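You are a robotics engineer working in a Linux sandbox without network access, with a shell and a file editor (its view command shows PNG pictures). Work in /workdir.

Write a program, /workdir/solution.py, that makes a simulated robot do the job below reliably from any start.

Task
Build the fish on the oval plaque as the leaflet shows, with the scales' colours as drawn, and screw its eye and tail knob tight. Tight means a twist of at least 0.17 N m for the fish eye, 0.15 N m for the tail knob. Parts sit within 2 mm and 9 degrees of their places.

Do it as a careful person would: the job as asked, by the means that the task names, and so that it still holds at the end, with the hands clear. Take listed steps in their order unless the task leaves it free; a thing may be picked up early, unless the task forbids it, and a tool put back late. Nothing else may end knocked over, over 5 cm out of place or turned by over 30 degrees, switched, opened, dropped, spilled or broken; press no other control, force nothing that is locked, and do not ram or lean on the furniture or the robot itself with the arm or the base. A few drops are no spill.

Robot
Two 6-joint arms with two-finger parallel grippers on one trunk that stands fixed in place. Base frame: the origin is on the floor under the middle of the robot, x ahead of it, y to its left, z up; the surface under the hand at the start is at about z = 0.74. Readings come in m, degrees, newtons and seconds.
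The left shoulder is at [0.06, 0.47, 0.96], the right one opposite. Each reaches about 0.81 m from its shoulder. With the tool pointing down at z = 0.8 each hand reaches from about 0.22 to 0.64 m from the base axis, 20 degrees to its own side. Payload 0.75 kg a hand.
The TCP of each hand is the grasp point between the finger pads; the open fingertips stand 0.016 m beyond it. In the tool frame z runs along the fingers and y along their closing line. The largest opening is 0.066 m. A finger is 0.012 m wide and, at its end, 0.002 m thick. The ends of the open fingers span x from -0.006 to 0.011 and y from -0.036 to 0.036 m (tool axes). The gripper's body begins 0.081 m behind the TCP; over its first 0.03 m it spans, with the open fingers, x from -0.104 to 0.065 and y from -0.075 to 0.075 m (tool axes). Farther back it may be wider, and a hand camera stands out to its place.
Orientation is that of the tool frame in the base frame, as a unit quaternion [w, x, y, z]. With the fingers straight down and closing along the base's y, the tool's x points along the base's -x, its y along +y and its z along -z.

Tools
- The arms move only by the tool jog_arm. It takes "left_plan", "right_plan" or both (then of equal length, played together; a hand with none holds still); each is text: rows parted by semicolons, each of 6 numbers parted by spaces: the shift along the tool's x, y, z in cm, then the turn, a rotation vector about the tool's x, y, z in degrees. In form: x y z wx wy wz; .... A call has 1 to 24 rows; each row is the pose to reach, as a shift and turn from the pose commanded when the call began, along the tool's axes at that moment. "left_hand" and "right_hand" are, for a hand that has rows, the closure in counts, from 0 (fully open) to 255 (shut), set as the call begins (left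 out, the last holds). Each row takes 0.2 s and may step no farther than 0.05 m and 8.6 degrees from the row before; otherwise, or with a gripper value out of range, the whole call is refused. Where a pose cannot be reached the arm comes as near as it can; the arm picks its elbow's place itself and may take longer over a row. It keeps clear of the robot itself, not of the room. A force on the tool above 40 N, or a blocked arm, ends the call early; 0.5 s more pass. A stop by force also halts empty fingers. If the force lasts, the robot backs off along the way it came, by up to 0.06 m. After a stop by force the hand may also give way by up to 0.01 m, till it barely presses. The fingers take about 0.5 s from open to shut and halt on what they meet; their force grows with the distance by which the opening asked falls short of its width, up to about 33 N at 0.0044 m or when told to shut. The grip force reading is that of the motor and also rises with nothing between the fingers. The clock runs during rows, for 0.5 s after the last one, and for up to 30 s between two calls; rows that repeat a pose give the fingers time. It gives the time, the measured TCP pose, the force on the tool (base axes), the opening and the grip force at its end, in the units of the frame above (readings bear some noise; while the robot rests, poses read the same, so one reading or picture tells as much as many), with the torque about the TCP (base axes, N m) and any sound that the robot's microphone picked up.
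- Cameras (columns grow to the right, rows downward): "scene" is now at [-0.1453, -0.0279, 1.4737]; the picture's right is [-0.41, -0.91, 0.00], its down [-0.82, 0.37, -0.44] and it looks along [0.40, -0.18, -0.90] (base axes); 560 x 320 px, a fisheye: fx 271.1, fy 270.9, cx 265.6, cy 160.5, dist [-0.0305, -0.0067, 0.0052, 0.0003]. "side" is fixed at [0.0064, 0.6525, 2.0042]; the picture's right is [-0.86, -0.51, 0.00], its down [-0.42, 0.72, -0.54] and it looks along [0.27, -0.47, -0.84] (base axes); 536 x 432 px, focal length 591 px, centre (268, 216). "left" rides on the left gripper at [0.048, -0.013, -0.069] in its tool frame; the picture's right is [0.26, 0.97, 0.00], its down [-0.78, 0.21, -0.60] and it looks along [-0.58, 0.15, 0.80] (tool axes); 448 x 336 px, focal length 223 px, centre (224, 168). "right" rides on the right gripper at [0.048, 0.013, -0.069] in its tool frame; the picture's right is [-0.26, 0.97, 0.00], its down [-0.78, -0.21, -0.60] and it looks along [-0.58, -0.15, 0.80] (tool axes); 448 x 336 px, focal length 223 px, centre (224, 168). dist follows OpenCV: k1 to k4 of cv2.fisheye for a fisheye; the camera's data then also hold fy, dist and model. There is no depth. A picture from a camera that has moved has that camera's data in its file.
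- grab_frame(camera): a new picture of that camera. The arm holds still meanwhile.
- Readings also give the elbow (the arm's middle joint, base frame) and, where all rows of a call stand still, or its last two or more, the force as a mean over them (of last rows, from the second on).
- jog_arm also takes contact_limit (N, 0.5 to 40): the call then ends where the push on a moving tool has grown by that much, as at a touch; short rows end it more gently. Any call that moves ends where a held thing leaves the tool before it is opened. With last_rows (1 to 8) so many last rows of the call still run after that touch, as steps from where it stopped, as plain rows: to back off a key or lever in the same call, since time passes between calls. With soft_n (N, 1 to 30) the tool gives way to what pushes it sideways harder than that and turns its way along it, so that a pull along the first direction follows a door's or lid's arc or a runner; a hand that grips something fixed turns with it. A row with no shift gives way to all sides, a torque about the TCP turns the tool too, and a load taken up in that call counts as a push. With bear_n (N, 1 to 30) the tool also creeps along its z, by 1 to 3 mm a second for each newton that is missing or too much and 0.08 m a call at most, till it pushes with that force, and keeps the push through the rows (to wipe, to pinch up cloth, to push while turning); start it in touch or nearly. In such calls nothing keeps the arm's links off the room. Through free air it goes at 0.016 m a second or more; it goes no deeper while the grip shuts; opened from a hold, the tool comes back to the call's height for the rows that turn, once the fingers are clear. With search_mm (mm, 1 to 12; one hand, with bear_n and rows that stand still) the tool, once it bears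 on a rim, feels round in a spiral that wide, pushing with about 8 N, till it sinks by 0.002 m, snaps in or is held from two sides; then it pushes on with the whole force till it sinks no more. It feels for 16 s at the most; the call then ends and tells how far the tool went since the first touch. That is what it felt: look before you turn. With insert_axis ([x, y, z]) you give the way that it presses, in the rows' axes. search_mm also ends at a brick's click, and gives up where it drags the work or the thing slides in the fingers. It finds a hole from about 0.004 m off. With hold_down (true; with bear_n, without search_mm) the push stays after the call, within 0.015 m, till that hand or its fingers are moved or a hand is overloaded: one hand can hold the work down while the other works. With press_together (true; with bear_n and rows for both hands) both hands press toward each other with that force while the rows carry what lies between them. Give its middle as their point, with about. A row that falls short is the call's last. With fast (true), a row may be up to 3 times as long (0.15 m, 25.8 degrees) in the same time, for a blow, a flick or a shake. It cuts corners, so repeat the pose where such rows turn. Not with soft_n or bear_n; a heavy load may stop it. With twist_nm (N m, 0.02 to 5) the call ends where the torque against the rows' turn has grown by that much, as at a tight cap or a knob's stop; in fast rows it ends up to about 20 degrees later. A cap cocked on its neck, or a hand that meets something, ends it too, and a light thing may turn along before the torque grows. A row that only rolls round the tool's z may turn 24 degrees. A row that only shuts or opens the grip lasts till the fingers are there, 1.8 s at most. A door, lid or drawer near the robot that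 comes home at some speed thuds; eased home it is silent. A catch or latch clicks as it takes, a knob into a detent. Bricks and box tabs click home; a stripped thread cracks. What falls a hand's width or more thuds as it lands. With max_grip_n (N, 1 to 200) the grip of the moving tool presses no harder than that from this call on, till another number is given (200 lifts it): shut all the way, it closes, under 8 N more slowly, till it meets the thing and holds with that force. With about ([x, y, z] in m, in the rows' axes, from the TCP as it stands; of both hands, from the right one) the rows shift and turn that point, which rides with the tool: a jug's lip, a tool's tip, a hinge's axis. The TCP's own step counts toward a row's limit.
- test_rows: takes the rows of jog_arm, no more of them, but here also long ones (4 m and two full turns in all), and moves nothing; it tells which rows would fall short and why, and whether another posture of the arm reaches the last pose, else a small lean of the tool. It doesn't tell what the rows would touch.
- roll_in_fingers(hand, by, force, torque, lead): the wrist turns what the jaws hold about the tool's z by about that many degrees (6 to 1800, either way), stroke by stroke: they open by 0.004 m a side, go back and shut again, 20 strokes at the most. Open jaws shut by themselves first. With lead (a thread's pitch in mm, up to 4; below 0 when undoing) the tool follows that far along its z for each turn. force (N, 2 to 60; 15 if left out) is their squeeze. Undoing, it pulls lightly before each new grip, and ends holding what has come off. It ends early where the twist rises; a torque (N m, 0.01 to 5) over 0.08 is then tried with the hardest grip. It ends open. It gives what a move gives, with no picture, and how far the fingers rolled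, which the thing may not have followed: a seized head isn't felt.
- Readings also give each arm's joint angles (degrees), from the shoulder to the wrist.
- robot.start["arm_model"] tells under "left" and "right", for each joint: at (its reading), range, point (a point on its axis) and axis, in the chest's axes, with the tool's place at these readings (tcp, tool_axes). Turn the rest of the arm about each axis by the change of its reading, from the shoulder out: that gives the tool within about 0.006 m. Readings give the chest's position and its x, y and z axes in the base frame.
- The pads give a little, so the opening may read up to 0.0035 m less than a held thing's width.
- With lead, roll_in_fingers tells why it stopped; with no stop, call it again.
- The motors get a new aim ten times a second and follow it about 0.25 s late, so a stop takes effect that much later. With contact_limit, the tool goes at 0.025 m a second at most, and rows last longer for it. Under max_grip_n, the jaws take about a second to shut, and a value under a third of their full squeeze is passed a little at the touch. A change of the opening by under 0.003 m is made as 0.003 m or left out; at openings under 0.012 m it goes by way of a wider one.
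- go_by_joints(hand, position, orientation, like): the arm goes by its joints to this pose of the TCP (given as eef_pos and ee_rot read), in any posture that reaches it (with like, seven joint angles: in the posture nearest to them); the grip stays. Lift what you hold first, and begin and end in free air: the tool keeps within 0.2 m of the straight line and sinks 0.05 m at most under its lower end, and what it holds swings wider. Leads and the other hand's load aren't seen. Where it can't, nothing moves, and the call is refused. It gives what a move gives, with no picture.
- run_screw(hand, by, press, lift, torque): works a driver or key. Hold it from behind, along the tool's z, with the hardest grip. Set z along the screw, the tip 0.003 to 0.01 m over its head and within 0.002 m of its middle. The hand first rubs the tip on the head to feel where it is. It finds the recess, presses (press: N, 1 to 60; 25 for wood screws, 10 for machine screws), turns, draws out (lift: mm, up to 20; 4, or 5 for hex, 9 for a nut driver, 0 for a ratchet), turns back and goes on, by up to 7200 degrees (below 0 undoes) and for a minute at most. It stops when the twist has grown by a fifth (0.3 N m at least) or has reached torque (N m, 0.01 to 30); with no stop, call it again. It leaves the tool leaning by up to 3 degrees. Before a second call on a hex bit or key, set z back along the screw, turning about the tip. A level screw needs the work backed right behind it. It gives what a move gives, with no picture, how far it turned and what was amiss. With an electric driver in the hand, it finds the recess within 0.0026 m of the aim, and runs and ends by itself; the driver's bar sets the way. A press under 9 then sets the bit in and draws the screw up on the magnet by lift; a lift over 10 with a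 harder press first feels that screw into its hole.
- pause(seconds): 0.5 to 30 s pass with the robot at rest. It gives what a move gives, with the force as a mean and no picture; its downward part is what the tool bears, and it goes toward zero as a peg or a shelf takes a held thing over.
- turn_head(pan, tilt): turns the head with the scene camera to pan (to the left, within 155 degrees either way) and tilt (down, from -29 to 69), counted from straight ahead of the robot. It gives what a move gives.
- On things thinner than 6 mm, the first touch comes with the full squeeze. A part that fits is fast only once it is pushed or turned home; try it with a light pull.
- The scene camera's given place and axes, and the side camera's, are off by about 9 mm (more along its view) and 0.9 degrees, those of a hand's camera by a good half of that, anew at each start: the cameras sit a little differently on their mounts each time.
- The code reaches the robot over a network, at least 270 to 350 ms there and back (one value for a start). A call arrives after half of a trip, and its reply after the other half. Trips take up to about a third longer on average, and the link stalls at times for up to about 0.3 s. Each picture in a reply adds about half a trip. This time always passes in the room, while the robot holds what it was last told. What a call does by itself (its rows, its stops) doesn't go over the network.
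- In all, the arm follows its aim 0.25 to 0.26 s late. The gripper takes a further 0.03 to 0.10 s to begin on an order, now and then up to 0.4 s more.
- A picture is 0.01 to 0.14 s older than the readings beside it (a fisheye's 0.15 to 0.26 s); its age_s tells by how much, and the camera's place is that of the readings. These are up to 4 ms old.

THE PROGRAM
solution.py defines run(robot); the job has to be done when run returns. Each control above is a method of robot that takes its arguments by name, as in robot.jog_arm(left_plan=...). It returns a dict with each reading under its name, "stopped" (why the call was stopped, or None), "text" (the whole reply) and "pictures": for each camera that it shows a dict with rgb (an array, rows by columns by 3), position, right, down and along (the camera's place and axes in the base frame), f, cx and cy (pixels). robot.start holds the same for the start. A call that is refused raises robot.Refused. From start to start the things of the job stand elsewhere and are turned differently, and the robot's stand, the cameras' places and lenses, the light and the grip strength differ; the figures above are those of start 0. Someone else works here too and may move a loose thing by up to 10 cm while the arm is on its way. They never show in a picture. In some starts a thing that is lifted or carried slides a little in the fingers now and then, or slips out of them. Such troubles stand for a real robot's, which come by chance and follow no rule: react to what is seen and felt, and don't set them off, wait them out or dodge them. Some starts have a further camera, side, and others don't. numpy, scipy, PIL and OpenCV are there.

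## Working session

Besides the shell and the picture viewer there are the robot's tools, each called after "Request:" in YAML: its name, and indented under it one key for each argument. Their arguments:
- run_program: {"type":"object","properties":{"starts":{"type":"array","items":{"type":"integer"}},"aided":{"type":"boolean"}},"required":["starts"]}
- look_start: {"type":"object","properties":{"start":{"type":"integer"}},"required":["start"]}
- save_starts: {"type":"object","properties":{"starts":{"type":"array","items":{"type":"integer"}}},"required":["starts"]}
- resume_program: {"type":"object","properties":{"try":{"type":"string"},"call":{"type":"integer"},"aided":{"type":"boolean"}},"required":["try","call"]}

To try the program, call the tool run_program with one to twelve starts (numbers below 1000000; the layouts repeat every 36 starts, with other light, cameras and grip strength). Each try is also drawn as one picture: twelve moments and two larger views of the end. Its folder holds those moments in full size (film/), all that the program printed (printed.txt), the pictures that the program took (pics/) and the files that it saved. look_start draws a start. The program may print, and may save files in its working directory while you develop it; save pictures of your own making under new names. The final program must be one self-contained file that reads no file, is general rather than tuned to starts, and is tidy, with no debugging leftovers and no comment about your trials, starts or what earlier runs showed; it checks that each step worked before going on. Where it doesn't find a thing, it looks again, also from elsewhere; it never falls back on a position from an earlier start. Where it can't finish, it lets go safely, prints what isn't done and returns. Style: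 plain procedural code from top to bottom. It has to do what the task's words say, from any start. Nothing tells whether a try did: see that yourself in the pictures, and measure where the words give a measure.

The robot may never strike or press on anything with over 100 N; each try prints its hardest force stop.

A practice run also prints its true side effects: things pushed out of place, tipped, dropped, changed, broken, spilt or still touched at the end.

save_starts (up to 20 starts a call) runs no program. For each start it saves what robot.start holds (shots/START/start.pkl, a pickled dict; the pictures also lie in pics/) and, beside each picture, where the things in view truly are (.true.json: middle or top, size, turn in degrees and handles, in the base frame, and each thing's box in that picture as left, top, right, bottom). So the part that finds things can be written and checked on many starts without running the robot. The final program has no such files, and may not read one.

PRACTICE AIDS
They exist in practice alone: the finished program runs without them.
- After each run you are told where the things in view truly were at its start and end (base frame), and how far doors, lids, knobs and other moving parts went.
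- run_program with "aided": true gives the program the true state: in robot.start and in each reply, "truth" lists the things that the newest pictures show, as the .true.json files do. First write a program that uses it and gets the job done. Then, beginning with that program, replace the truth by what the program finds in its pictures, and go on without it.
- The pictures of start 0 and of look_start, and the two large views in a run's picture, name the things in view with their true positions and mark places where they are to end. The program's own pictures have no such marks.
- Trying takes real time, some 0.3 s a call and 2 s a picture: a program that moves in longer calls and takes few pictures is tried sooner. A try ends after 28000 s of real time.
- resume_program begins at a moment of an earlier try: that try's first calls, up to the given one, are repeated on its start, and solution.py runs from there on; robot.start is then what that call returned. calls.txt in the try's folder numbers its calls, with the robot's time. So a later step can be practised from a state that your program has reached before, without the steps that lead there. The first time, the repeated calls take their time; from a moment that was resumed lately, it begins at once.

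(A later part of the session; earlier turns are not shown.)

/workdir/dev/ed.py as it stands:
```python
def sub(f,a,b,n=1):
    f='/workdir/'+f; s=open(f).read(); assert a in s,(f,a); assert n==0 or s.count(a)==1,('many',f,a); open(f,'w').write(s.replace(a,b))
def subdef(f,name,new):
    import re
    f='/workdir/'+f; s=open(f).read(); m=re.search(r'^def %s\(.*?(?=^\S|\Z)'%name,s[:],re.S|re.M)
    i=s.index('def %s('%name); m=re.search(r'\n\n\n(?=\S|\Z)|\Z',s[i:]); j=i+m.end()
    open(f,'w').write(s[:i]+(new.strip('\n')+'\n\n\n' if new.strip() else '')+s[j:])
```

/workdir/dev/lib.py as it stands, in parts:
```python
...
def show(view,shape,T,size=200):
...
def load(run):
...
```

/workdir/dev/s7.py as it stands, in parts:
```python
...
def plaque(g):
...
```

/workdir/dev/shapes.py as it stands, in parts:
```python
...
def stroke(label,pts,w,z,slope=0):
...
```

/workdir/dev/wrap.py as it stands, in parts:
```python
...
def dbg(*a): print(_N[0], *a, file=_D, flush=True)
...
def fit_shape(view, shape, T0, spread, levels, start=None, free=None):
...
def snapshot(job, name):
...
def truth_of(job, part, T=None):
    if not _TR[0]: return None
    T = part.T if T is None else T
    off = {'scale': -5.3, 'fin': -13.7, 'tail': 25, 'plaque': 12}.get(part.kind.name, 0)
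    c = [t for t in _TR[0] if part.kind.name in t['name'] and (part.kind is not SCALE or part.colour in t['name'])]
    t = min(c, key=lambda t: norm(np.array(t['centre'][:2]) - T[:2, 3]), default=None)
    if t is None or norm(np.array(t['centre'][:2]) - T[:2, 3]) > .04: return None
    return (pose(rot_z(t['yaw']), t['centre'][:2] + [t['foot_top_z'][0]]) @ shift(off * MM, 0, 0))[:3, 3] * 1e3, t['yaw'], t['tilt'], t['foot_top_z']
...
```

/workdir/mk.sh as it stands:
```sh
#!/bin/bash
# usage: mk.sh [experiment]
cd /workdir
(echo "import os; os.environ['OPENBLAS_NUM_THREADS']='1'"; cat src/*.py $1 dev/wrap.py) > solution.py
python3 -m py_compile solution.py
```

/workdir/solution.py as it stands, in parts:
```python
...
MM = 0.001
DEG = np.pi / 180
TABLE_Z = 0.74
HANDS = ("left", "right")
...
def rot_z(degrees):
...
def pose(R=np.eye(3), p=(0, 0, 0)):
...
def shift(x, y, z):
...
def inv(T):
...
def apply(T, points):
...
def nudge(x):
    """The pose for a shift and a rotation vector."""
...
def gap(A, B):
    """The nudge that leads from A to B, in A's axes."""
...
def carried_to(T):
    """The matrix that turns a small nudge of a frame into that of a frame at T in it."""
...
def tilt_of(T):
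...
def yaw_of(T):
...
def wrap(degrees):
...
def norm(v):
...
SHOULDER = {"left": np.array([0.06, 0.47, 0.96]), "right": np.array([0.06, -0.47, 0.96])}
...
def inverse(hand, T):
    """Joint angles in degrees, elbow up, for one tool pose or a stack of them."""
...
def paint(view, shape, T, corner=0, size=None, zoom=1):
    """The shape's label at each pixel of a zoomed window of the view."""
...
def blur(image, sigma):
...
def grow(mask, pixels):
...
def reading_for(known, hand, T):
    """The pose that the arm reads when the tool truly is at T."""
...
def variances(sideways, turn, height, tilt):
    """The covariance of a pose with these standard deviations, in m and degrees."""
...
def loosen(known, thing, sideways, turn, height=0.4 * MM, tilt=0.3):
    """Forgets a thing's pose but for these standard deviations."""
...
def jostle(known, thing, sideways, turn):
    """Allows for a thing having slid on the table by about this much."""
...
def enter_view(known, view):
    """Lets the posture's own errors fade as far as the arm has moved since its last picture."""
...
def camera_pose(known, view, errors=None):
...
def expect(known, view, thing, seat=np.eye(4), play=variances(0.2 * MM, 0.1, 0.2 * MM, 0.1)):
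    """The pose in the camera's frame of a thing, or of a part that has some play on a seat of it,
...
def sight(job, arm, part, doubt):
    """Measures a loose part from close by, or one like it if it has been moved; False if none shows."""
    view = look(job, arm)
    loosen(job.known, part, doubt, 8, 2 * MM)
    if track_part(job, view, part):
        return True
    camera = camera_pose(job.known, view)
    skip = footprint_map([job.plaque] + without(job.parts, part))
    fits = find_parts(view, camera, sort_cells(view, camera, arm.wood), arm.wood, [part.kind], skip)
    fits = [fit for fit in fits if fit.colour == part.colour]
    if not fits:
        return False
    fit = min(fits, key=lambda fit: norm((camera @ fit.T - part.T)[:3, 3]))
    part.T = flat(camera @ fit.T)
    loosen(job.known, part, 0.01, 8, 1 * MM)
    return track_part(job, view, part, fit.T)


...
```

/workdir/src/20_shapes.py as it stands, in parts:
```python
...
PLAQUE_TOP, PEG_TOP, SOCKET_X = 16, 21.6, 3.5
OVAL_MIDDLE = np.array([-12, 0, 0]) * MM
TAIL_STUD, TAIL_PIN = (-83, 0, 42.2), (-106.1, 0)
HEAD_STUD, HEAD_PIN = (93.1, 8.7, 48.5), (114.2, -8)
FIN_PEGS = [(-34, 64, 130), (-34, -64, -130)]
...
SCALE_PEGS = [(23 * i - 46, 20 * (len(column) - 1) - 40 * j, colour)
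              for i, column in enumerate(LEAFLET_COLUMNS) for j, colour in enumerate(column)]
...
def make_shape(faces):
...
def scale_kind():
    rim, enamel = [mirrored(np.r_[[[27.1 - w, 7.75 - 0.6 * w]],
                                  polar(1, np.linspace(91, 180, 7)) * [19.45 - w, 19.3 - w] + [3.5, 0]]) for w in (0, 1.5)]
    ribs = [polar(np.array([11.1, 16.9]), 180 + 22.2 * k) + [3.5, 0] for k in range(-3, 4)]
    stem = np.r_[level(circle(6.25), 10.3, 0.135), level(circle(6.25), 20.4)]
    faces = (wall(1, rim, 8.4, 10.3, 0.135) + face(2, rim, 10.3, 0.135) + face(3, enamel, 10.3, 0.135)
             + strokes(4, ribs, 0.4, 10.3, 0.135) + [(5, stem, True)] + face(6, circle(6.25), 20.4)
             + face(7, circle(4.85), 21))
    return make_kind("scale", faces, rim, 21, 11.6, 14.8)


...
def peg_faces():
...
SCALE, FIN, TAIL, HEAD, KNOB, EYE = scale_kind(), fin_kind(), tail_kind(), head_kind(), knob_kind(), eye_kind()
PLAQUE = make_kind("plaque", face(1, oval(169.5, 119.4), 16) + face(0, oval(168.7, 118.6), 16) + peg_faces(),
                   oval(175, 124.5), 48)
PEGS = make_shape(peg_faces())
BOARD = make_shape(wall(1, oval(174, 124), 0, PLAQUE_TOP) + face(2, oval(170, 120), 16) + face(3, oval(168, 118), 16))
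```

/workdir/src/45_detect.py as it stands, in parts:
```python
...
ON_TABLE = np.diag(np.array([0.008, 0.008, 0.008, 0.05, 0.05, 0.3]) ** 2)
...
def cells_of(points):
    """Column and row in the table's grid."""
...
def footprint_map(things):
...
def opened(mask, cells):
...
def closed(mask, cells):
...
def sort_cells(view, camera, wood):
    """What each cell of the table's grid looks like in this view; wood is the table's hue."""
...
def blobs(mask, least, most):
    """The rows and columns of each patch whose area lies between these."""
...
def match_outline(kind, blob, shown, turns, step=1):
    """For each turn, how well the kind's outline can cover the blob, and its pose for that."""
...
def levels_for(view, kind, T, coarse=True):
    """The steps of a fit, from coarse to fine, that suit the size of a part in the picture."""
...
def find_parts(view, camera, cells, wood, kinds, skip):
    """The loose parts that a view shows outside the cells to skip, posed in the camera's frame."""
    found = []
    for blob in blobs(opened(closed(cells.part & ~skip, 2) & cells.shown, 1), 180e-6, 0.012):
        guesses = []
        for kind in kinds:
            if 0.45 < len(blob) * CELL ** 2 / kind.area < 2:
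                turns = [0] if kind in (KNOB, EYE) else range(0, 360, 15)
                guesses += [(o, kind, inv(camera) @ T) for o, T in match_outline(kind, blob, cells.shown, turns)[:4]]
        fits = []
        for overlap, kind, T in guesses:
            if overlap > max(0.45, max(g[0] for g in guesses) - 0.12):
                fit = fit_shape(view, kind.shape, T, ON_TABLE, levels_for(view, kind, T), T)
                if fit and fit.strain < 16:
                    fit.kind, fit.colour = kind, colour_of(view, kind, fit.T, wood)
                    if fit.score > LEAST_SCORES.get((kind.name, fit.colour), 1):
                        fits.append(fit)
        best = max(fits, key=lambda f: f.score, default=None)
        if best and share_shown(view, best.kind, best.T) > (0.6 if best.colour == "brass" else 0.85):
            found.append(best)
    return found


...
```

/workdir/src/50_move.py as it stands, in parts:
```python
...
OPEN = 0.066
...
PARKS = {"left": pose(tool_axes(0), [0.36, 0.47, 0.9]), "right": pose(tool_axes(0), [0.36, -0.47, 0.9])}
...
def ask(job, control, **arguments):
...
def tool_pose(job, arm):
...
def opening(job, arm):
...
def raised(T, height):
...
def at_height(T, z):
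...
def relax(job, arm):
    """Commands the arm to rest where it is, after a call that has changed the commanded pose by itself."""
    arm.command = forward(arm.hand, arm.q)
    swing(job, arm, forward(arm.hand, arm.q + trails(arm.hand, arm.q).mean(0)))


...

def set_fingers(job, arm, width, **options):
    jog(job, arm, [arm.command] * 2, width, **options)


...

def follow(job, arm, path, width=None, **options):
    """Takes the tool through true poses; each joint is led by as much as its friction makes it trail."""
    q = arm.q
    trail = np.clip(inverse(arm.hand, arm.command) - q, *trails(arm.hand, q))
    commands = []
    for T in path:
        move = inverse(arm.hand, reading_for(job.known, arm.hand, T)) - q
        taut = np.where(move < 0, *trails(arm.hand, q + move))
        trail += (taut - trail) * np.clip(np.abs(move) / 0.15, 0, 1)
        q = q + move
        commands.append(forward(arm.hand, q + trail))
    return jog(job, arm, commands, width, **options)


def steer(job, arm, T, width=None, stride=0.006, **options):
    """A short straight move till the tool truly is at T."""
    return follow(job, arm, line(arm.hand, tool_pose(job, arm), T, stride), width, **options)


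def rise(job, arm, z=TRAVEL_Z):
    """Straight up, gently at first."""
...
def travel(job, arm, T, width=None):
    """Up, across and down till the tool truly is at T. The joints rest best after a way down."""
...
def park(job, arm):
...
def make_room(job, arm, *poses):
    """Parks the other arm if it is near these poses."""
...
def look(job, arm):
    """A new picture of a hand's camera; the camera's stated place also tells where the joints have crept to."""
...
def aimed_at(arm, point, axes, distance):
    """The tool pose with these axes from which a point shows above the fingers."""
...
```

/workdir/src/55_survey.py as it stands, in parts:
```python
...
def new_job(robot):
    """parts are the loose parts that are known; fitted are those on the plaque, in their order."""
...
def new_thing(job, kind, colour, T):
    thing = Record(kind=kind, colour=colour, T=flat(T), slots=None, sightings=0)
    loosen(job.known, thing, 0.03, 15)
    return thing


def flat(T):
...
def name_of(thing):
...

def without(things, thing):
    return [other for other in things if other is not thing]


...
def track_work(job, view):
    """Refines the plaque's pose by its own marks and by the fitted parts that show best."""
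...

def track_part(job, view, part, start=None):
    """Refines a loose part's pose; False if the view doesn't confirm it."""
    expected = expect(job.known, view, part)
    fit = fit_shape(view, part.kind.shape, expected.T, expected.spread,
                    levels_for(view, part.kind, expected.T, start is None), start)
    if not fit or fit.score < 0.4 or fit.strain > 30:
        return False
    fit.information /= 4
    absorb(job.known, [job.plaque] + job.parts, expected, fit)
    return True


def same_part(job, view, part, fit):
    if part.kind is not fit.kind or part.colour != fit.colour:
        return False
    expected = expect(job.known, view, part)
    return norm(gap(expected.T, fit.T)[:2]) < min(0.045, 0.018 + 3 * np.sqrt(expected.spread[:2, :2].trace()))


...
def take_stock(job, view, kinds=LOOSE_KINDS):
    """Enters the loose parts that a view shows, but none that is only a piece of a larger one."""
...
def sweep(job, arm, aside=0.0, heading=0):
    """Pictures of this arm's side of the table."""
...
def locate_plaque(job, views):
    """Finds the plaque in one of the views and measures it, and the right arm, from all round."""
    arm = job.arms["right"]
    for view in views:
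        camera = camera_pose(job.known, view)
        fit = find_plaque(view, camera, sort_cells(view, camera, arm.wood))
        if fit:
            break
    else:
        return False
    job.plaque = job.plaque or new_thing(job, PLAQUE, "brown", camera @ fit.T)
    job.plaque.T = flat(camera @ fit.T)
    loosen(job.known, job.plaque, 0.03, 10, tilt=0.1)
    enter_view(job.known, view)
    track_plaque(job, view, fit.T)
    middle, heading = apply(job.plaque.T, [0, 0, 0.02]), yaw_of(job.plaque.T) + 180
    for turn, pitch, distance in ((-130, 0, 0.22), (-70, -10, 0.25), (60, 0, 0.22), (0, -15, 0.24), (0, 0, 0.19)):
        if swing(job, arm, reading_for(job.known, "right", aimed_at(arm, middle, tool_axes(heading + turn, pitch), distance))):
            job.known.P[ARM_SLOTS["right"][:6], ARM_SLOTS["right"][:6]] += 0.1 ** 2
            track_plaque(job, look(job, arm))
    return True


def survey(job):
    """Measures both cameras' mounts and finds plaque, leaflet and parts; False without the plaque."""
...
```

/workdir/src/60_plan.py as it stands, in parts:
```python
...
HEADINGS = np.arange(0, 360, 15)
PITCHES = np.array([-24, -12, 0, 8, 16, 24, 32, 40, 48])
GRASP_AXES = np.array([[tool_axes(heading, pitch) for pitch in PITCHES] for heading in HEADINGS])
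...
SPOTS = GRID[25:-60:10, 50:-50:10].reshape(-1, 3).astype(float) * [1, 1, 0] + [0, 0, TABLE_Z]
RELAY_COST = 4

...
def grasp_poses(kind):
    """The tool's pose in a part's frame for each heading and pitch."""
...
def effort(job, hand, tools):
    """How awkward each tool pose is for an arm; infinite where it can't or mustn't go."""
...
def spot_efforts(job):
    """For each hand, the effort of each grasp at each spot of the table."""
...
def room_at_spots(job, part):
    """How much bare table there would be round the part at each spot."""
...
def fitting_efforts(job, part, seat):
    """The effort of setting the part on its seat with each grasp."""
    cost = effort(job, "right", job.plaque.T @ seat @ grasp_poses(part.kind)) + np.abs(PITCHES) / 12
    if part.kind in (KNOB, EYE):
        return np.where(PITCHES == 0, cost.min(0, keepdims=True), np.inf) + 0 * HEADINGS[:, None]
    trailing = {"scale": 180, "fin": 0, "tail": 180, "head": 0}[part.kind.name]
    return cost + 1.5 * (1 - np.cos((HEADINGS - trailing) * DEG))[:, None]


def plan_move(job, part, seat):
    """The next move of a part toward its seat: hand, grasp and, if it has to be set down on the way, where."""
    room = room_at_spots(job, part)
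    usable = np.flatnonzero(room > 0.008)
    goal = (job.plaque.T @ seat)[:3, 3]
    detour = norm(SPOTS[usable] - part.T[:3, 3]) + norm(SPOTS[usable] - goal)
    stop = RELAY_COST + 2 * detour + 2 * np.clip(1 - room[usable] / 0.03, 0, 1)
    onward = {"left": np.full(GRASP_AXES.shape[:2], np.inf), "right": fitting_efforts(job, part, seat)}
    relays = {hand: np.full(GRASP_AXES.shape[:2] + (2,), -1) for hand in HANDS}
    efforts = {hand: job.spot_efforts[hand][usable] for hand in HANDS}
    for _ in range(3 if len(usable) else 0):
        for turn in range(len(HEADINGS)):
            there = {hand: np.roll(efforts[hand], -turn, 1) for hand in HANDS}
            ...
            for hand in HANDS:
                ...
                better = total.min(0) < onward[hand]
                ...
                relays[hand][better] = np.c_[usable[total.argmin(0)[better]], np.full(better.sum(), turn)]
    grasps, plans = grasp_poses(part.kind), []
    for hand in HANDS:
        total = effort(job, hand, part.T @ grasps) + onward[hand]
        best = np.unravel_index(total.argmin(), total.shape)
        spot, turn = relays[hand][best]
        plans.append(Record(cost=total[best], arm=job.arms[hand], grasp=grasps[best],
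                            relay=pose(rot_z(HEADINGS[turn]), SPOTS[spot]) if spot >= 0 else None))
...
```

```bash
cd /workdir && cat > src/70_handle.py <<'EOF'
# ---------------------------------------------------------------- picking a part up and setting it down

FIRM_GRIP = np.array([1 * MM, 0.4 * MM, 1 * MM, 1 * DEG, 1.2 * DEG, 3 * DEG])
SLID_GRIP = np.array([4 * MM, 0.6 * MM, 4 * MM, 1.5 * DEG, 10 * DEG, 10 * DEG])


def sight(job, arm, part, doubt):
    """Measures a loose part from close by, or one like it if it has been moved; False if none shows."""
    view = look(job, arm)
    loosen(job.known, part, doubt, 8, 2 * MM, part.tilt_doubt)
    if track_part(job, view, part, least=0.4 if doubt > 0.005 else 0.3):
        return True
    camera = camera_pose(job.known, view)
    skip = footprint_map([job.plaque] + without(job.parts, part))
    fits = find_parts(view, camera, sort_cells(view, camera, arm.wood), arm.wood, [part.kind], skip)
    fits = [fit for fit in fits if fit.colour == part.colour]
    if not fits:
        return False
    fit = min(fits, key=lambda fit: norm((camera @ fit.T - part.T)[:3, 3]))
    part.T = flat(camera @ fit.T)
    loosen(job.known, part, 0.01, 8, 2 * MM)
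    return track_part(job, view, part, fit.T)


def holds(job, arm):
    return arm.load is not None and abs(opening(job, arm) - arm.load.kind.grip_width) < 3.5 * MM


def measure_load(job, arm, view):
    """Finds how the part sits in the fingers, as far as the picture tells."""
    kind = arm.load.kind
    carry = carried_to(inv(shift(*apply(arm.gripped, [0, 0, kind.tip_height + 4 * MM]))) @ arm.gripped)
    firm, slid = [fit_shape(view, kind.shape, inv(arm.mount) @ arm.gripped, carry * sigmas ** 2 @ carry.T, levels)
                  for sigmas, levels in ((FIRM_GRIP, [(2, 1.2), (1, 1)]), (SLID_GRIP, [(4, 1.2), (2, 1.2), (1, 1)]))]
    if firm and slid and slid.score > max(firm.score + 0.08, 0.4):
        arm.gripped, firm = arm.mount @ slid.T, slid
        dbg('SLID', slid.x * U)
    if firm and firm.score > 0.25:
        arm.held = arm.mount @ firm.T


def close_in(job, plan):
    """Brings the open fingers round a part's knob or boss; False if the part isn't where the plan has it."""
    arm, part, planned = plan.arm, plan.part, plan.part.T
    if not travel(job, arm, raised(part.T @ plan.grasp, 0.04), OPEN):
        return False
    for doubt, height in [(0.008, 0.016), (0.003, 0)] + [(0.002, 0)] * 5:
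        if not sight(job, arm, part, doubt):
            dbg('NOT SEEN')
            job.parts = without(job.parts, part)
            return False
        if part.kind in NUTS:
            part.T = part.T @ pose(rot_z(yaw_of(inv(part.T) @ planned)))
        moved, off = gap(planned, part.T), gap(part.T @ plan.grasp, tool_pose(job, arm))
        dbg('sighted', moved * U, 'tool off', off * U)
        if abs(off[0]) < 1.6 * MM and abs(off[1]) < 2.5 * MM and abs(off[2]) < 1.2 * MM:
            return True
        if norm(moved[:3]) > 0.02 or norm(moved[3:]) > 15 * DEG:
            dbg('MOVED')
            return False
        steer(job, arm, raised(part.T @ plan.grasp, height), part.kind.grip_width + 0.024)
    return False


def pick(job, plan):
    """Grips and lifts a part; False if that fails."""
    arm, part = plan.arm, plan.part
    if not close_in(job, plan):
        return False
    held = inv(tool_pose(job, arm)) @ part.T
    arm.load = part
    arm.gripped = arm.held = shift(0, -apply(held, [0, 0, part.kind.tip_height + 4 * MM])[1], 0) @ held
    set_fingers(job, arm, 0)
    dbg('grip', opening(job, arm))
    if not holds(job, arm):
        dbg('BAD GRIP')
        arm.load = None
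        set_fingers(job, arm, max(opening(job, arm), part.kind.grip_width) + 0.02)
    return rise(job, arm) and holds(job, arm)


def release(job, arm):
    """Opens the fingers a little and draws them off the part."""
    part, arm.load = arm.load, None
    part.T = tool_pose(job, arm) @ arm.held
    set_fingers(job, arm, part.kind.grip_width + 0.012)
    T = tool_pose(job, arm)
    follow(job, arm, [raised(T, height) for height in (0.004, 0.012, 0.024)])
    follow(job, arm, [raised(T, 0.04)] * 2, OPEN)


def set_down(job, arm, spot):
    """Sets the part that is held on a spot of the table; False if it doesn't get there."""
    part = arm.load
    if not (travel(job, arm, raised(spot, 0.025) @ inv(arm.held)) and holds(job, arm)):
        return False
    measure_load(job, arm, look(job, arm))
    steer(job, arm, raised(spot, -1.5 * MM) @ inv(arm.held), stride=0.004)
    dbg('set down', gap(spot, tool_pose(job, arm) @ arm.held) * U, job.reading[arm.hand + '_wrist_force'])
    release(job, arm)
    part.T, part.tilt_doubt = flat(part.T), 0.3
    if not sight(job, arm, part, 0.006):
        dbg('NOT SEEN')
        job.parts = without(job.parts, part)
        return False
    return True


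# ---------------------------------------------------------------- fitting a part to the plaque

GUESSES = np.mgrid[-16:17, -16:17].T * 0.25 * MM
PEG_HEIGHT = (PEG_TOP - PLAQUE_TOP) * MM


def offset(job, arm, step):
    """How far the held part is from its seat, in the seat's axes."""
    return gap(job.plaque.T @ step.seat, tool_pose(job, arm) @ arm.held)


def over_seat(job, arm, step, height, aside=(0, 0), turn=0):
    return job.plaque.T @ step.seat @ pose(rot_z(turn), [*aside, height]) @ inv(arm.held)


def take_aim(job, arm):
    """Measures the load and the plaque; False if the load is gone or the plaque isn't where it was."""
    if not holds(job, arm):
        return False
    view = look(job, arm)
    measure_load(job, arm, view)
    jostle(job.known, job.plaque, 0.4 * MM, 0.15)
    return track_work(job, view)


def line_up(job, arm, step):
    """Brings the held part just over its peg or stud; False if that fails."""
    for _ in range(3):
        if travel(job, arm, over_seat(job, arm, step, step.entry + 0.025)) and take_aim(job, arm):
            for height in (0.013, 0.004):
                steer(job, arm, over_seat(job, arm, step, step.entry + height), stride=0.004)
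                take_aim(job, arm)
                dbg('aim', offset(job, arm, step) * U, 'held', arm.held[:3, 3] * 1e3)
            return holds(job, arm)
        dbg('LINE UP FAILED')
        if not (holds(job, arm) and regain_plaque(job)):
            break
    return False


def dab(job, arm, step, top, depth, aside=(0, 0), turn=0):
    """Lowers the held part from over the height top to depth under it; tells how far under top it got."""
    heights = [] if offset(job, arm, step)[2] > top + 0.002 else [top + 0.004, top + 0.008, top + 0.005]
    heights += [top + 0.003, *np.linspace(top + 0.001, top - depth, 4)]
    follow(job, arm, [over_seat(job, arm, step, height, aside, turn) for height in heights])
    dbg('dab', np.array(aside) * 1e3, turn, offset(job, arm, step) * U, job.reading['right_wrist_force'])
    return top - offset(job, arm, step)[2]


def find_peg(job, arm, step):
    """Dabs the part where its hole most likely is over the peg or stud, till it sinks on."""
    chances = (1 + (norm(GUESSES) / (1.5 * MM)) ** 2) ** -3
    for _ in range(14):
        aside = GUESSES.reshape(-1, 2)[blur(chances, 3).argmax()]
        sunk = dab(job, arm, step, step.entry, 0.005, aside)
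        if not holds(job, arm):
            break
        if (sunk > 0.001 and catch_thread(job, arm, step)) if step.kind in NUTS else sunk > 0.003:
            return True
        take_aim(job, arm)
        dbg('stuck at', offset(job, arm, step) * U)
        chances *= 1 - 0.8 * np.exp(-(norm(GUESSES - offset(job, arm, step)[:2]) / (1.1 * MM)) ** 3)
    return False


def push_home(job, arm, step):
    """Lowers a part that has found its peg or stud, turning it a little if it doesn't go all the way."""
    top = PEG_HEIGHT if step.entry > PEG_HEIGHT + MM else 0
    steer(job, arm, over_seat(job, arm, step, top + 0.004 if top else -0.001), stride=0.004)
    for turn in (0, 0, 2.5, -2.5, 5, -5, None):
        take_aim(job, arm)
        dbg('ON', name_of(step), offset(job, arm, step) * U, job.reading['right_wrist_force'])
        if offset(job, arm, step)[2] < 0.0022 or turn is None or not holds(job, arm):
            return holds(job, arm) and offset(job, arm, step)[2] < 0.0035
        if top:
            dab(job, arm, step, top, top + 0.0005, turn=turn)
        else:
            steer(job, arm, over_seat(job, arm, step, -0.0015, turn=turn))


def pose_on_seat(job, arm, kind, seat, play):
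    """Looks at a part that should be on a seat: its pose in the seat's frame, or None if it doesn't show."""
    view = look(job, arm)
    around = Record(**vars(view))
    around.free = view.free & ~grow(paint(view, kind.shape, expect(job.known, view, job.plaque, seat).T), 8)
    jostle(job.known, job.plaque, 1 * MM, 0.4)
    track_work(job, around)
    expected = expect(job.known, view, job.plaque, seat, play)
    fit = fit_shape(view, kind.shape, expected.T, expected.spread, levels_for(view, kind, expected.T))
    return nudge(fit.x) if fit and fit.score > (0.3 if kind in NUTS else 0.45) else None


def is_seated(job, arm, step):
    """Checks a part that has been let go, from other sides too if the first picture leaves doubt."""
    for turn in (None, 70, -70):
        if turn and not travel(job, arm, viewpoint(job, arm, apply(job.plaque.T @ step.seat, [0, 0, 0.015]), 0.15, turn)):
            continue
        T = pose_on_seat(job, arm, step.kind, step.seat, variances(2 * MM, 5, 2.5 * MM, 3))
        if T is not None:
            top = apply(T, [0, 0, step.kind.height]) - [0, 0, step.kind.height]
            dbg('RESULT', name_of(step), top * 1e3, 'tilt %.1f yaw %.1f' % (tilt_of(T), yaw_of(T)), truth_of(job, step, job.plaque.T @ step.seat))
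            if norm(top[:2]) < 3 * MM and top[2] < 2.8 * MM and tilt_of(T) < 7 and abs(yaw_of(T)) < 8:
                step.seat = step.seat @ pose(rot_z(yaw_of(T)))
                return True
    dbg('NOT SEATED')
    return False


# ---------------------------------------------------------------- screwing the tail knob and the eye on

STROKE = 140
TIGHT, WRIST_FRICTION = 0.17, 0.08


def roll(job, arm, angle, per_row=23, **options):
    """Turns the last joint to this angle; False if the robot stopped."""
    turn = angle - inverse(arm.hand, arm.command)[5]
    count = min(int(abs(turn) / per_row) + 1, 24)
    return play(job, arm, [arm.command @ pose(rot_z(turn * (i + 1) / count)) for i in range(count)], **options)


def face_stud(job, arm, step):
    """Turns a nut's seat so that the wrist arrives there at the beginning of a stroke."""
    angle = inverse(arm.hand, reading_for(job.known, arm.hand, over_seat(job, arm, step, 0)))[5]
    step.seat = step.seat @ pose(rot_z(angle + STROKE))


def catch_thread(job, arm, step):
    """Gives a nut that bears on its stud one stroke; turns it back if it hasn't gone down the stud."""
    if offset(job, arm, step)[2] < step.entry - 0.0038:
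        steer(job, arm, over_seat(job, arm, step, step.entry - 0.0085))
    roll(job, arm, STROKE, 12, twist_nm=TIGHT)
    take_aim(job, arm)
    dbg('CATCH', offset(job, arm, step) * U, job.reading['right_wrist_force'])
    if holds(job, arm) and offset(job, arm, step)[2] < step.entry - 0.003 and norm(offset(job, arm, step)[:2]) < 0.003:
        return True
    roll(job, arm, -STROKE)
    return False


def grip_anew(job, arm, step):
    """Lets go of the nut, turns the wrist back and grips again; tells the nut's height, or None if it is gone."""
    nut, arm.load = arm.load, None
    set_fingers(job, arm, nut.kind.grip_width + 0.016)
    roll(job, arm, -STROKE)
    T = pose_on_seat(job, arm, nut.kind, step.seat @ shift(0, 0, 0.002), variances(0.4 * MM, 1, 3 * MM, 1))
    arm.load, arm.held = nut, inv(raised(grasp_poses(nut.kind)[0, PITCHES == 0][0], 0.8 * MM))
    face_stud(job, arm, step)
    height = offset(job, arm, step)[2] if T is None else T[2, 3] + 0.002
    aim = np.clip(height - 0.4 * MM, 0, 0.006)
    for _ in range(4):
        off = offset(job, arm, step)
        if norm(off[:2]) < 1.3 * MM and abs(off[2] - aim) < 1 * MM and norm(off[3:5]) < 1.5 * DEG:
            break
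        steer(job, arm, over_seat(job, arm, step, aim))
    set_fingers(job, arm, 0)
    dbg('HEIGHT %.1f' % (height * 1e3), T is not None, offset(job, arm, step) * U, opening(job, arm))
    return height if holds(job, arm) else None


def tighten(job, arm):
    """Turns on in small steps; tells the greatest twist that the nut has taken."""
    twists = []
    while len(twists) < 12 and max(twists, default=0) < 1.4 * TIGHT:
        roll(job, arm, inverse(arm.hand, arm.command)[5] + 1.6, 1)
        twists.append(job.reading[arm.hand + "_ft_torque"][2] - WRIST_FRICTION)
    dbg('TWISTS', np.array(twists))
    return max(twists)


def screw(job, arm, step):
    """Runs a nut whose thread has caught down its stud, stroke by stroke; True once it is down and tight."""
    free = True
    for _ in range(18):
        height = grip_anew(job, arm, step)
        if height is None:
            return False
        if not free and height < 0.0025 and tighten(job, arm) > TIGHT + 0.02:
            return True
        free = roll(job, arm, STROKE, 12, twist_nm=TIGHT + 0.04)
    return False


EOF
cat > src/80_task.py <<'EOF'
# ---------------------------------------------------------------- the job

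def leaflet_steps():
    """Each part's seat on the plaque, and how far above it the part meets its peg or stud."""
    rows = [(FIN, "brass", x, y, PLAQUE_TOP, turn, PEG_TOP) for x, y, turn in FIN_PEGS]
    rows += [(TAIL, "brass", *TAIL_STUD[:2], PLAQUE_TOP, 0, TAIL_STUD[2])]
    rows += [(SCALE, colour, x - SOCKET_X, y, PLAQUE_TOP, 0, PEG_TOP) for x, y, colour in SCALE_PEGS]
    rows += [(HEAD, "brass", *HEAD_STUD[:2], PLAQUE_TOP, 0, HEAD_STUD[2]),
             (KNOB, "red", *TAIL_STUD[:2], PLAQUE_TOP + TAIL.height / MM, 0, TAIL_STUD[2]),
             (EYE, "white", *HEAD_STUD[:2], PLAQUE_TOP + HEAD.height / MM, 0, HEAD_STUD[2])]
    return [Record(kind=kind, colour=colour, seat=pose(rot_z(turn), np.array([x, y, z]) * MM), entry=(top - z) * MM)
            for kind, colour, x, y, z, turn, top in rows]


def fit_part(job, arm, step):
    """Fits the held part; False if it isn't seated afterwards."""
    part = arm.load
    if step.kind in NUTS:
        face_stud(job, arm, step)
    if not (line_up(job, arm, step) and find_peg(job, arm, step)):
        return False
    if step.kind in NUTS:
        done = screw(job, arm, step)
        release(job, arm)
    elif push_home(job, arm, step):
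        release(job, arm)
        done = is_seated(job, arm, step)
    else:
        return False
    job.parts = without(job.parts, part)
    return done


def recover(job, plan):
    """After a failed move: frees the hand, and looks for the part if it is lost."""
    arm, part = plan.arm, plan.part
    for _ in range(2):
        if holds(job, arm):
            spot = resting_spot(job, arm)
            make_room(job, arm, spot)
            set_down(job, arm, spot)
    if holds(job, arm):
        release(job, arm)
    if arm.load is not None:
        dbg('DROPPED', name_of(part))
        part.T, arm.load = tool_pose(job, arm) @ arm.held, None
        job.parts = without(job.parts, part)
        set_fingers(job, arm, max(opening(job, arm), part.kind.grip_width) + 0.012)
    if not any(other is part for other in job.parts):
        look_round(job, arm, part)


def do_step(job, step):
    """Brings a part to its seat, by way of the table where one grasp can't do it."""
    failures = 0
    for _ in range(16):
        snapshot(job, 'job_%d.pkl' % _N[0])
        plans = [plan_move(job, part, step.seat, failures) for part in job.parts if alike(part, step)]
        plan = min(plans, key=lambda plan: plan.cost, default=None)
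        if plan is None or np.isinf(plan.cost):
            dbg('SEARCH', name_of(step))
            search_table(job, step, failures)
        else:
            part = plan.part
            dbg('=====', name_of(part), part.T[:2, 3], plan.arm.hand, '%.1f' % plan.cost, 'pitch %.0f' % (180 - tilt_of(plan.grasp)), plan.relay is not None and plan.relay[:2, 3], 't', job.reading['time'])
            make_room(job, plan.arm, plan.part.T, job.plaque.T @ step.seat if plan.relay is None else plan.relay)
            if pick(job, plan):
                if plan.relay is None and fit_part(job, plan.arm, step):
                    job.fitted.append(step)
                    return True
                if plan.relay is not None and set_down(job, plan.arm, plan.relay):
                    continue
            recover(job, plan)
        failures += 1
        if failures == 8:
            break
    return False


def run(robot):
    job, steps = new_job(robot), leaflet_steps()
    if survey(job):
        dbg('FOUND', len(job.parts), [name_of(s) for s in steps if sum(alike(p, s) for p in job.parts) != sum(alike(p, s) for p in steps)])
        while steps and do_step(job, steps[0]):
            steps.pop(0)
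    for arm in job.arms.values():
        park(job, arm)
    if steps:
        print("Not done:", ", ".join(name_of(step) for step in steps))
EOF
cat > /tmp/e.py <<'EOF'
exec(open('/workdir/dev/ed.py').read())
f='src/50_move.py'
subdef(f,'jog','''
def play(job, arm, commands, **options):
    """One row for each commanded pose; False if the robot refused or stopped."""
    rows = [gap(arm.command, T) * np.repeat([100, 1 / DEG], 3) for T in commands]
    if np.abs(rows)[:, :5].max() < 1e-6:
        rows = np.unwrap(rows, axis=0, period=360)
    plan = "; ".join(" ".join(f"{value:.4f}" for value in row) for row in rows)
    try:
        stopped = ask(job, "jog_arm", **{arm.hand + "_plan": plan}, **options)["stopped"]
    except job.robot.Refused:
        return False
    arm.command = commands[-1]
    if stopped:
        relax(job, arm)
    return not stopped


def jog(job, arm, commands, width=None):
    """Plays commanded poses, with rows put in where a step is long; False if the robot stopped."""
    options = {} if width is None else {arm.hand + "_hand": int(np.clip(round(255 * (1 - width / OPEN)), 0, 255))}
    poses = []
    for A, B in zip([arm.command] + commands, commands):
        step = gap(A, B)
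        count = int(max(norm(step[:3]) / 0.047, norm(step[3:]) / (8.3 * DEG))) + 1
        poses += [A @ nudge(step * (i + 1) / count) for i in range(count)]
    return all(play(job, arm, batch, **options) for batch in np.array_split(poses, (len(poses) + 23) // 24))
''')
sub(f,'def set_fingers(job, arm, width, **options):\n    jog(job, arm, [arm.command] * 2, width, **options)','def set_fingers(job, arm, width):\n    jog(job, arm, [arm.command] * 3, width)')
sub(f,'path, width=None, **options):','path, width=None):')
sub(f,'jog(job, arm, commands, width, **options)','jog(job, arm, commands, width)')
sub(f,'stride=0.006, **options)','stride=0.006)')
sub(f,'T, stride), width, **options)','T, stride), width)')
sub(f,'after a call that has changed the commanded pose by itself','after a stop has changed the commanded pose')
f='src/20_shapes.py'
sub(f,'PEGS = make_shape(peg_faces())','NUTS = (KNOB, EYE)\nPEGS = make_shape(peg_faces())')
sub(f,'11.6, 14.8)','11.6, 14.5)')
for f in ('src/45_detect.py','src/60_plan.py'): sub(f,'(KNOB, EYE)','NUTS',0)
f='src/55_survey.py'
sub(f,'slots=None, sightings=0)','slots=None, sightings=0, tilt_doubt=0.3)')
sub(f,'def without(','''def alike(a, b):
    return a.kind is b.kind and a.colour == b.colour


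def without(''')
sub(f,'if part.kind is not fit.kind or part.colour != fit.colour:','if not alike(part, fit):')
sub(f,'def track_part(job, view, part, start=None):','def track_part(job, view, part, start=None, least=0.4):')
sub(f,'fit.score < 0.4 or fit.strain > 30','fit.score < least or fit.strain > 30')
sub('src/70_handle.py','if fit.colour == part.colour','if alike(fit, part)')
f='src/45_detect.py'
subdef(f,'find_plaque','''
def find_board(view, camera, cells):
    """The poses in the camera's frame that the plaque may have, going by its outline alone."""
    poses = []
    for blob in blobs(opened(closed(opened(cells.board, 2), 6), 6), 0.015, 0.1):
        filled = cv2.fillConvexPoly(np.zeros(cells.shown.shape, np.uint8), cv2.convexHull(blob[:, ::-1].copy()), 1)
        overlap, T = match_outline(PLAQUE, np.argwhere((filled > 0) & cells.shown), cells.shown, range(0, 360, 10), 4)[0]
        fit = overlap > 0.6 and fit_shape(view, BOARD, inv(camera) @ T, 4 * ON_TABLE, [(8, 1.5), (4, 1.5), (2, 1.5)])
        if fit:
            poses += [fit.T @ shift(*OVAL_MIDDLE) @ pose(rot_z(turn)) @ shift(*-OVAL_MIDDLE) for turn in (0, 180)]
    return poses


def find_plaque(view, camera, cells):
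    """The bare plaque's fit in a view that shows most of it, else None."""
    fits = []
    for T in find_board(view, camera, cells):
        fit = fit_shape(view, PLAQUE.shape, T, ON_TABLE, [(2, 2), (2, 1.2), (1, 1)])
        pegs = fit and fit_shape(view, PEGS, fit.T, ON_TABLE / 1000, [(1, 1.2)])
        if pegs and min(fit.score, pegs.score) > 0.55:
            fits.append(fit)
    return max(fits, key=lambda f: f.score, default=None)
''')
f='src/60_plan.py'
sub(f,'def plan_move(job, part, seat):\n    """The next move of a part toward its seat: hand, grasp and, if it has to be set down on the way, where."""',
'''def crowding(job, part, points):
    """Infinite for each set of the hand's points that would touch the plaque or another part."""
    heights = np.maximum(0.028 * grow(footprint_map(without(job.parts, part)), 10),
                         0.05 * grow(footprint_map([job.plaque]), 2))
    column, row = np.moveaxis(np.clip(cells_of(points), 0, np.array(heights.shape[::-1]) - 1), -1, 0)
    return np.where((points[..., 2] < TABLE_Z + heights[row, column]).any(-1), np.inf, 0)


def resting_spot(job, arm):
    """Where on the table the held part is best set down."""
    room = room_at_spots(job, arm.load)
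    usable = np.flatnonzero(room >= min(0.015, room.max()))[::3]
    spots = np.array([pose(rot_z(turn), spot) for spot in SPOTS[usable] for turn in HEADINGS[::3]])
    way = norm(spots[:, :3, 3] - tool_pose(job, arm)[:3, 3])
    return spots[(np.minimum(effort(job, arm.hand, spots @ inv(arm.held)), 100) + 5 * way).argmin()]


def plan_move(job, part, seat, failures):
    """The next move of a part toward its seat: hand, grasp and, if it has to be set down on the way, where.

    After each failure another side of the part is preferred.
    """
    grasps = grasp_poses(part.kind)
    body = np.swapaxes(grasps[..., :3, :3] @ CAMERA_POINTS.T + grasps[..., :3, 3:], -1, -2)''')
sub(f,'efforts = {hand: job.spot_efforts[hand][usable] for hand in HANDS}','crowded = crowding(job, part, SPOTS[usable, None, None, None] + body)\n    efforts = {hand: job.spot_efforts[hand][usable] + crowded for hand in HANDS}')
sub(f,'''    grasps, plans = grasp_poses(part.kind), []
''','''    plans, dislike = [], min(failures, 3) * np.cos((HEADINGS[:, None] + 137 * failures) * DEG) * 0.7
''')
sub(f,'part.T @ grasps) + onward[hand]','part.T @ grasps) + crowding(job, part, apply(part.T, body)) + dislike + onward[hand]')
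sub(f,'Record(cost=total[best], arm','Record(cost=total[best], part=part, arm')
sub(f,'RELAY_COST = 4','CAMERA_POINTS = np.array([[x, y, z] for x, z in ((75, -60), (65, -81)) for y in (-35, 0, 35)]) * MM\nRELAY_COST = 4')
sub(f,'grasp_poses(part.kind)) + np.abs(PITCHES) / 12','grasp_poses(part.kind))\n    cost += np.where(PITCHES > 30, np.inf, np.abs(PITCHES) / 12)')
open('src/65_search.py','w').write('''# ---------------------------------------------------------------- looking for what is lost

def viewpoint(job, arm, point, distance, turn=0):
    """An easy tool pose from which a point shows, with the camera about that far round from the shoulder's side."""
    tools = np.array([[aimed_at(arm, point, axes, distance) for axes in row] for row in GRASP_AXES])
    outward = np.arctan2(*(point - SHOULDER[arm.hand])[1::-1]) / DEG
    cost = np.minimum(effort(job, arm.hand, tools), 1000) + np.abs(wrap(HEADINGS - outward - turn))[:, None] / 20
    return tools[np.unravel_index(cost.argmin(), cost.shape)] if cost.min() < 1000 else PARKS[arm.hand]


def regain_plaque(job):
    """Looks at the plaque from above, and finds it anew if it has been moved; False if it doesn't show."""
    arm, last = job.arms["right"], job.plaque.T
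    for turn in (0, 70, -70):
        travel(job, arm, viewpoint(job, arm, last[:3, 3], 0.3, turn))
        view = look(job, arm)
        camera = camera_pose(job.known, view)
        for T in [last] + [camera @ T for T in find_board(view, camera, sort_cells(view, camera, arm.wood))]:
            job.plaque.T = at_height(flat(T), last[2, 3])
            loosen(job.known, job.plaque, 0.006, 3, tilt=0.1)
            if abs(yaw_of(inv(last) @ T)) < 90 and track_work(job, view):
                return True
    job.plaque.T = last
    return False


def look_round(job, arm, part):
    """Looks for a part near where it was last."""
    count = sum(alike(other, part) for other in job.parts)
    for distance, turn in ((0.2, 0), (0.27, 90), (0.27, -90)):
        travel(job, arm, viewpoint(job, arm, flat(part.T)[:3, 3], distance, turn), OPEN)
        take_stock(job, look(job, arm), [part.kind])
        if sum(alike(other, part) for other in job.parts) > count:
            dbg('FOUND AGAIN', job.parts[-1].T[:3, 3])
            return
    dbg('LOST')


def search_table(job, step, failures):
    """Sweeps the table for a missing part, from other places after each failure."""
    aside, heading = ((0.1, 25), (-0.1, -25), (0, 100), (0, -100))[failures % 4]
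    for arm in job.arms.values():
        park(job, arm)
    for hand in HANDS[::1 if step.kind is SCALE else -1]:
        for view in sweep(job, job.arms[hand], aside, heading):
            enter_view(job.known, view)
            take_stock(job, view, [step.kind])
        if any(alike(part, step) for part in job.parts):
            return


''')
sub('dev/wrap.py',"T = part.T if T is None else T","T = part.T if T is None else T")
EOF
python3 /tmp/e.py; ./mk.sh; python3 -c "import numpy; print(numpy.__version__)"; python3 -m pyflakes solution.py 2>&1 | head
```

```text
2.3.5
python3.13: No module named pyflakes
```

```bash
cd /workdir && cat > /tmp/e.py <<'EOF'
exec(open('/workdir/dev/ed.py').read())
f='src/50_move.py'
subdef(f,'play','''
def play(job, arm, rows, **options):
    """Plays nudges of the commanded pose in one call; False if the robot refused or stopped."""
    plan = "; ".join(" ".join(f"{value:.4f}" for value in row * np.repeat([100, 1 / DEG], 3)) for row in rows)
    try:
        stopped = ask(job, "jog_arm", **{arm.hand + "_plan": plan}, **options)["stopped"]
    except job.robot.Refused:
        return False
    arm.command = arm.command @ nudge(rows[-1])
    if stopped:
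        relax(job, arm)
    return not stopped
''')
sub(f,'''    return all(play(job, arm, batch, **options) for batch in np.array_split(poses, (len(poses) + 23) // 24))''',
'''    return all(play(job, arm, [gap(arm.command, T) for T in batch], **options)
               for batch in np.array_split(poses, (len(poses) + 23) // 24))''')
sub('src/70_handle.py','[arm.command @ pose(rot_z(turn * (i + 1) / count)) for i in range(count)]','np.outer(np.arange(1, count + 1) / count, [0, 0, 0, 0, 0, turn * DEG])')
EOF
python3 /tmp/e.py; ./mk.sh; cat > dev/names.py <<'EOF'
import ast,builtins,sys,symtable
src=open(sys.argv[1]).read(); t=symtable.symtable(src,'s','exec'); G={s.get_name() for s in t.get_symbols() if s.is_assigned() or s.is_imported() or s.is_namespace()}; used=set()
def walk(x):
    for s in x.get_symbols():
        if s.is_referenced() and (s.is_global() or x is t):
            used.add(s.get_name())
            if s.get_name() not in G and not hasattr(builtins,s.get_name()): print('undefined',s.get_name(),'in',x.get_name())
        elif x is not t and s.is_local() and not s.is_referenced() and not s.get_name().startswith(('_','.')) and not any(s.get_name() in [y.get_name() for y in c.get_symbols()] for c in x.get_children()): print('unused',s.get_name(),'in',x.get_name())
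    for c in x.get_children(): walk(c)
walk(t); print('never used:',G-used)
EOF
python3 dev/names.py solution.py
```

```text
unused mass in sag_levers
unused x in turned
unused y in turned
unused corners in peg_faces
unused labels in coverage
unused colours in fit_shape
unused glare in fit_shape
unused good in fit_mount
unused edge in fit_mount
unused blade in finger_mask
unused loop in finger_mask
unused middle in table_hue
unused coarse in levels_for
unused pixels in levels_for
unused camera in find_parts
unused a in line
unused b in line
unused thing in without
unused plaque in silhouettes
unused free in track_work
unused job in spot_efforts
unused crowded in plan_move
unused efforts in plan_move
unused distance in viewpoint
unused job in measure_load
unused view in measure_load
unused carry in measure_load
unused job in truth_of
never used: {'heading', '_cp'}
```

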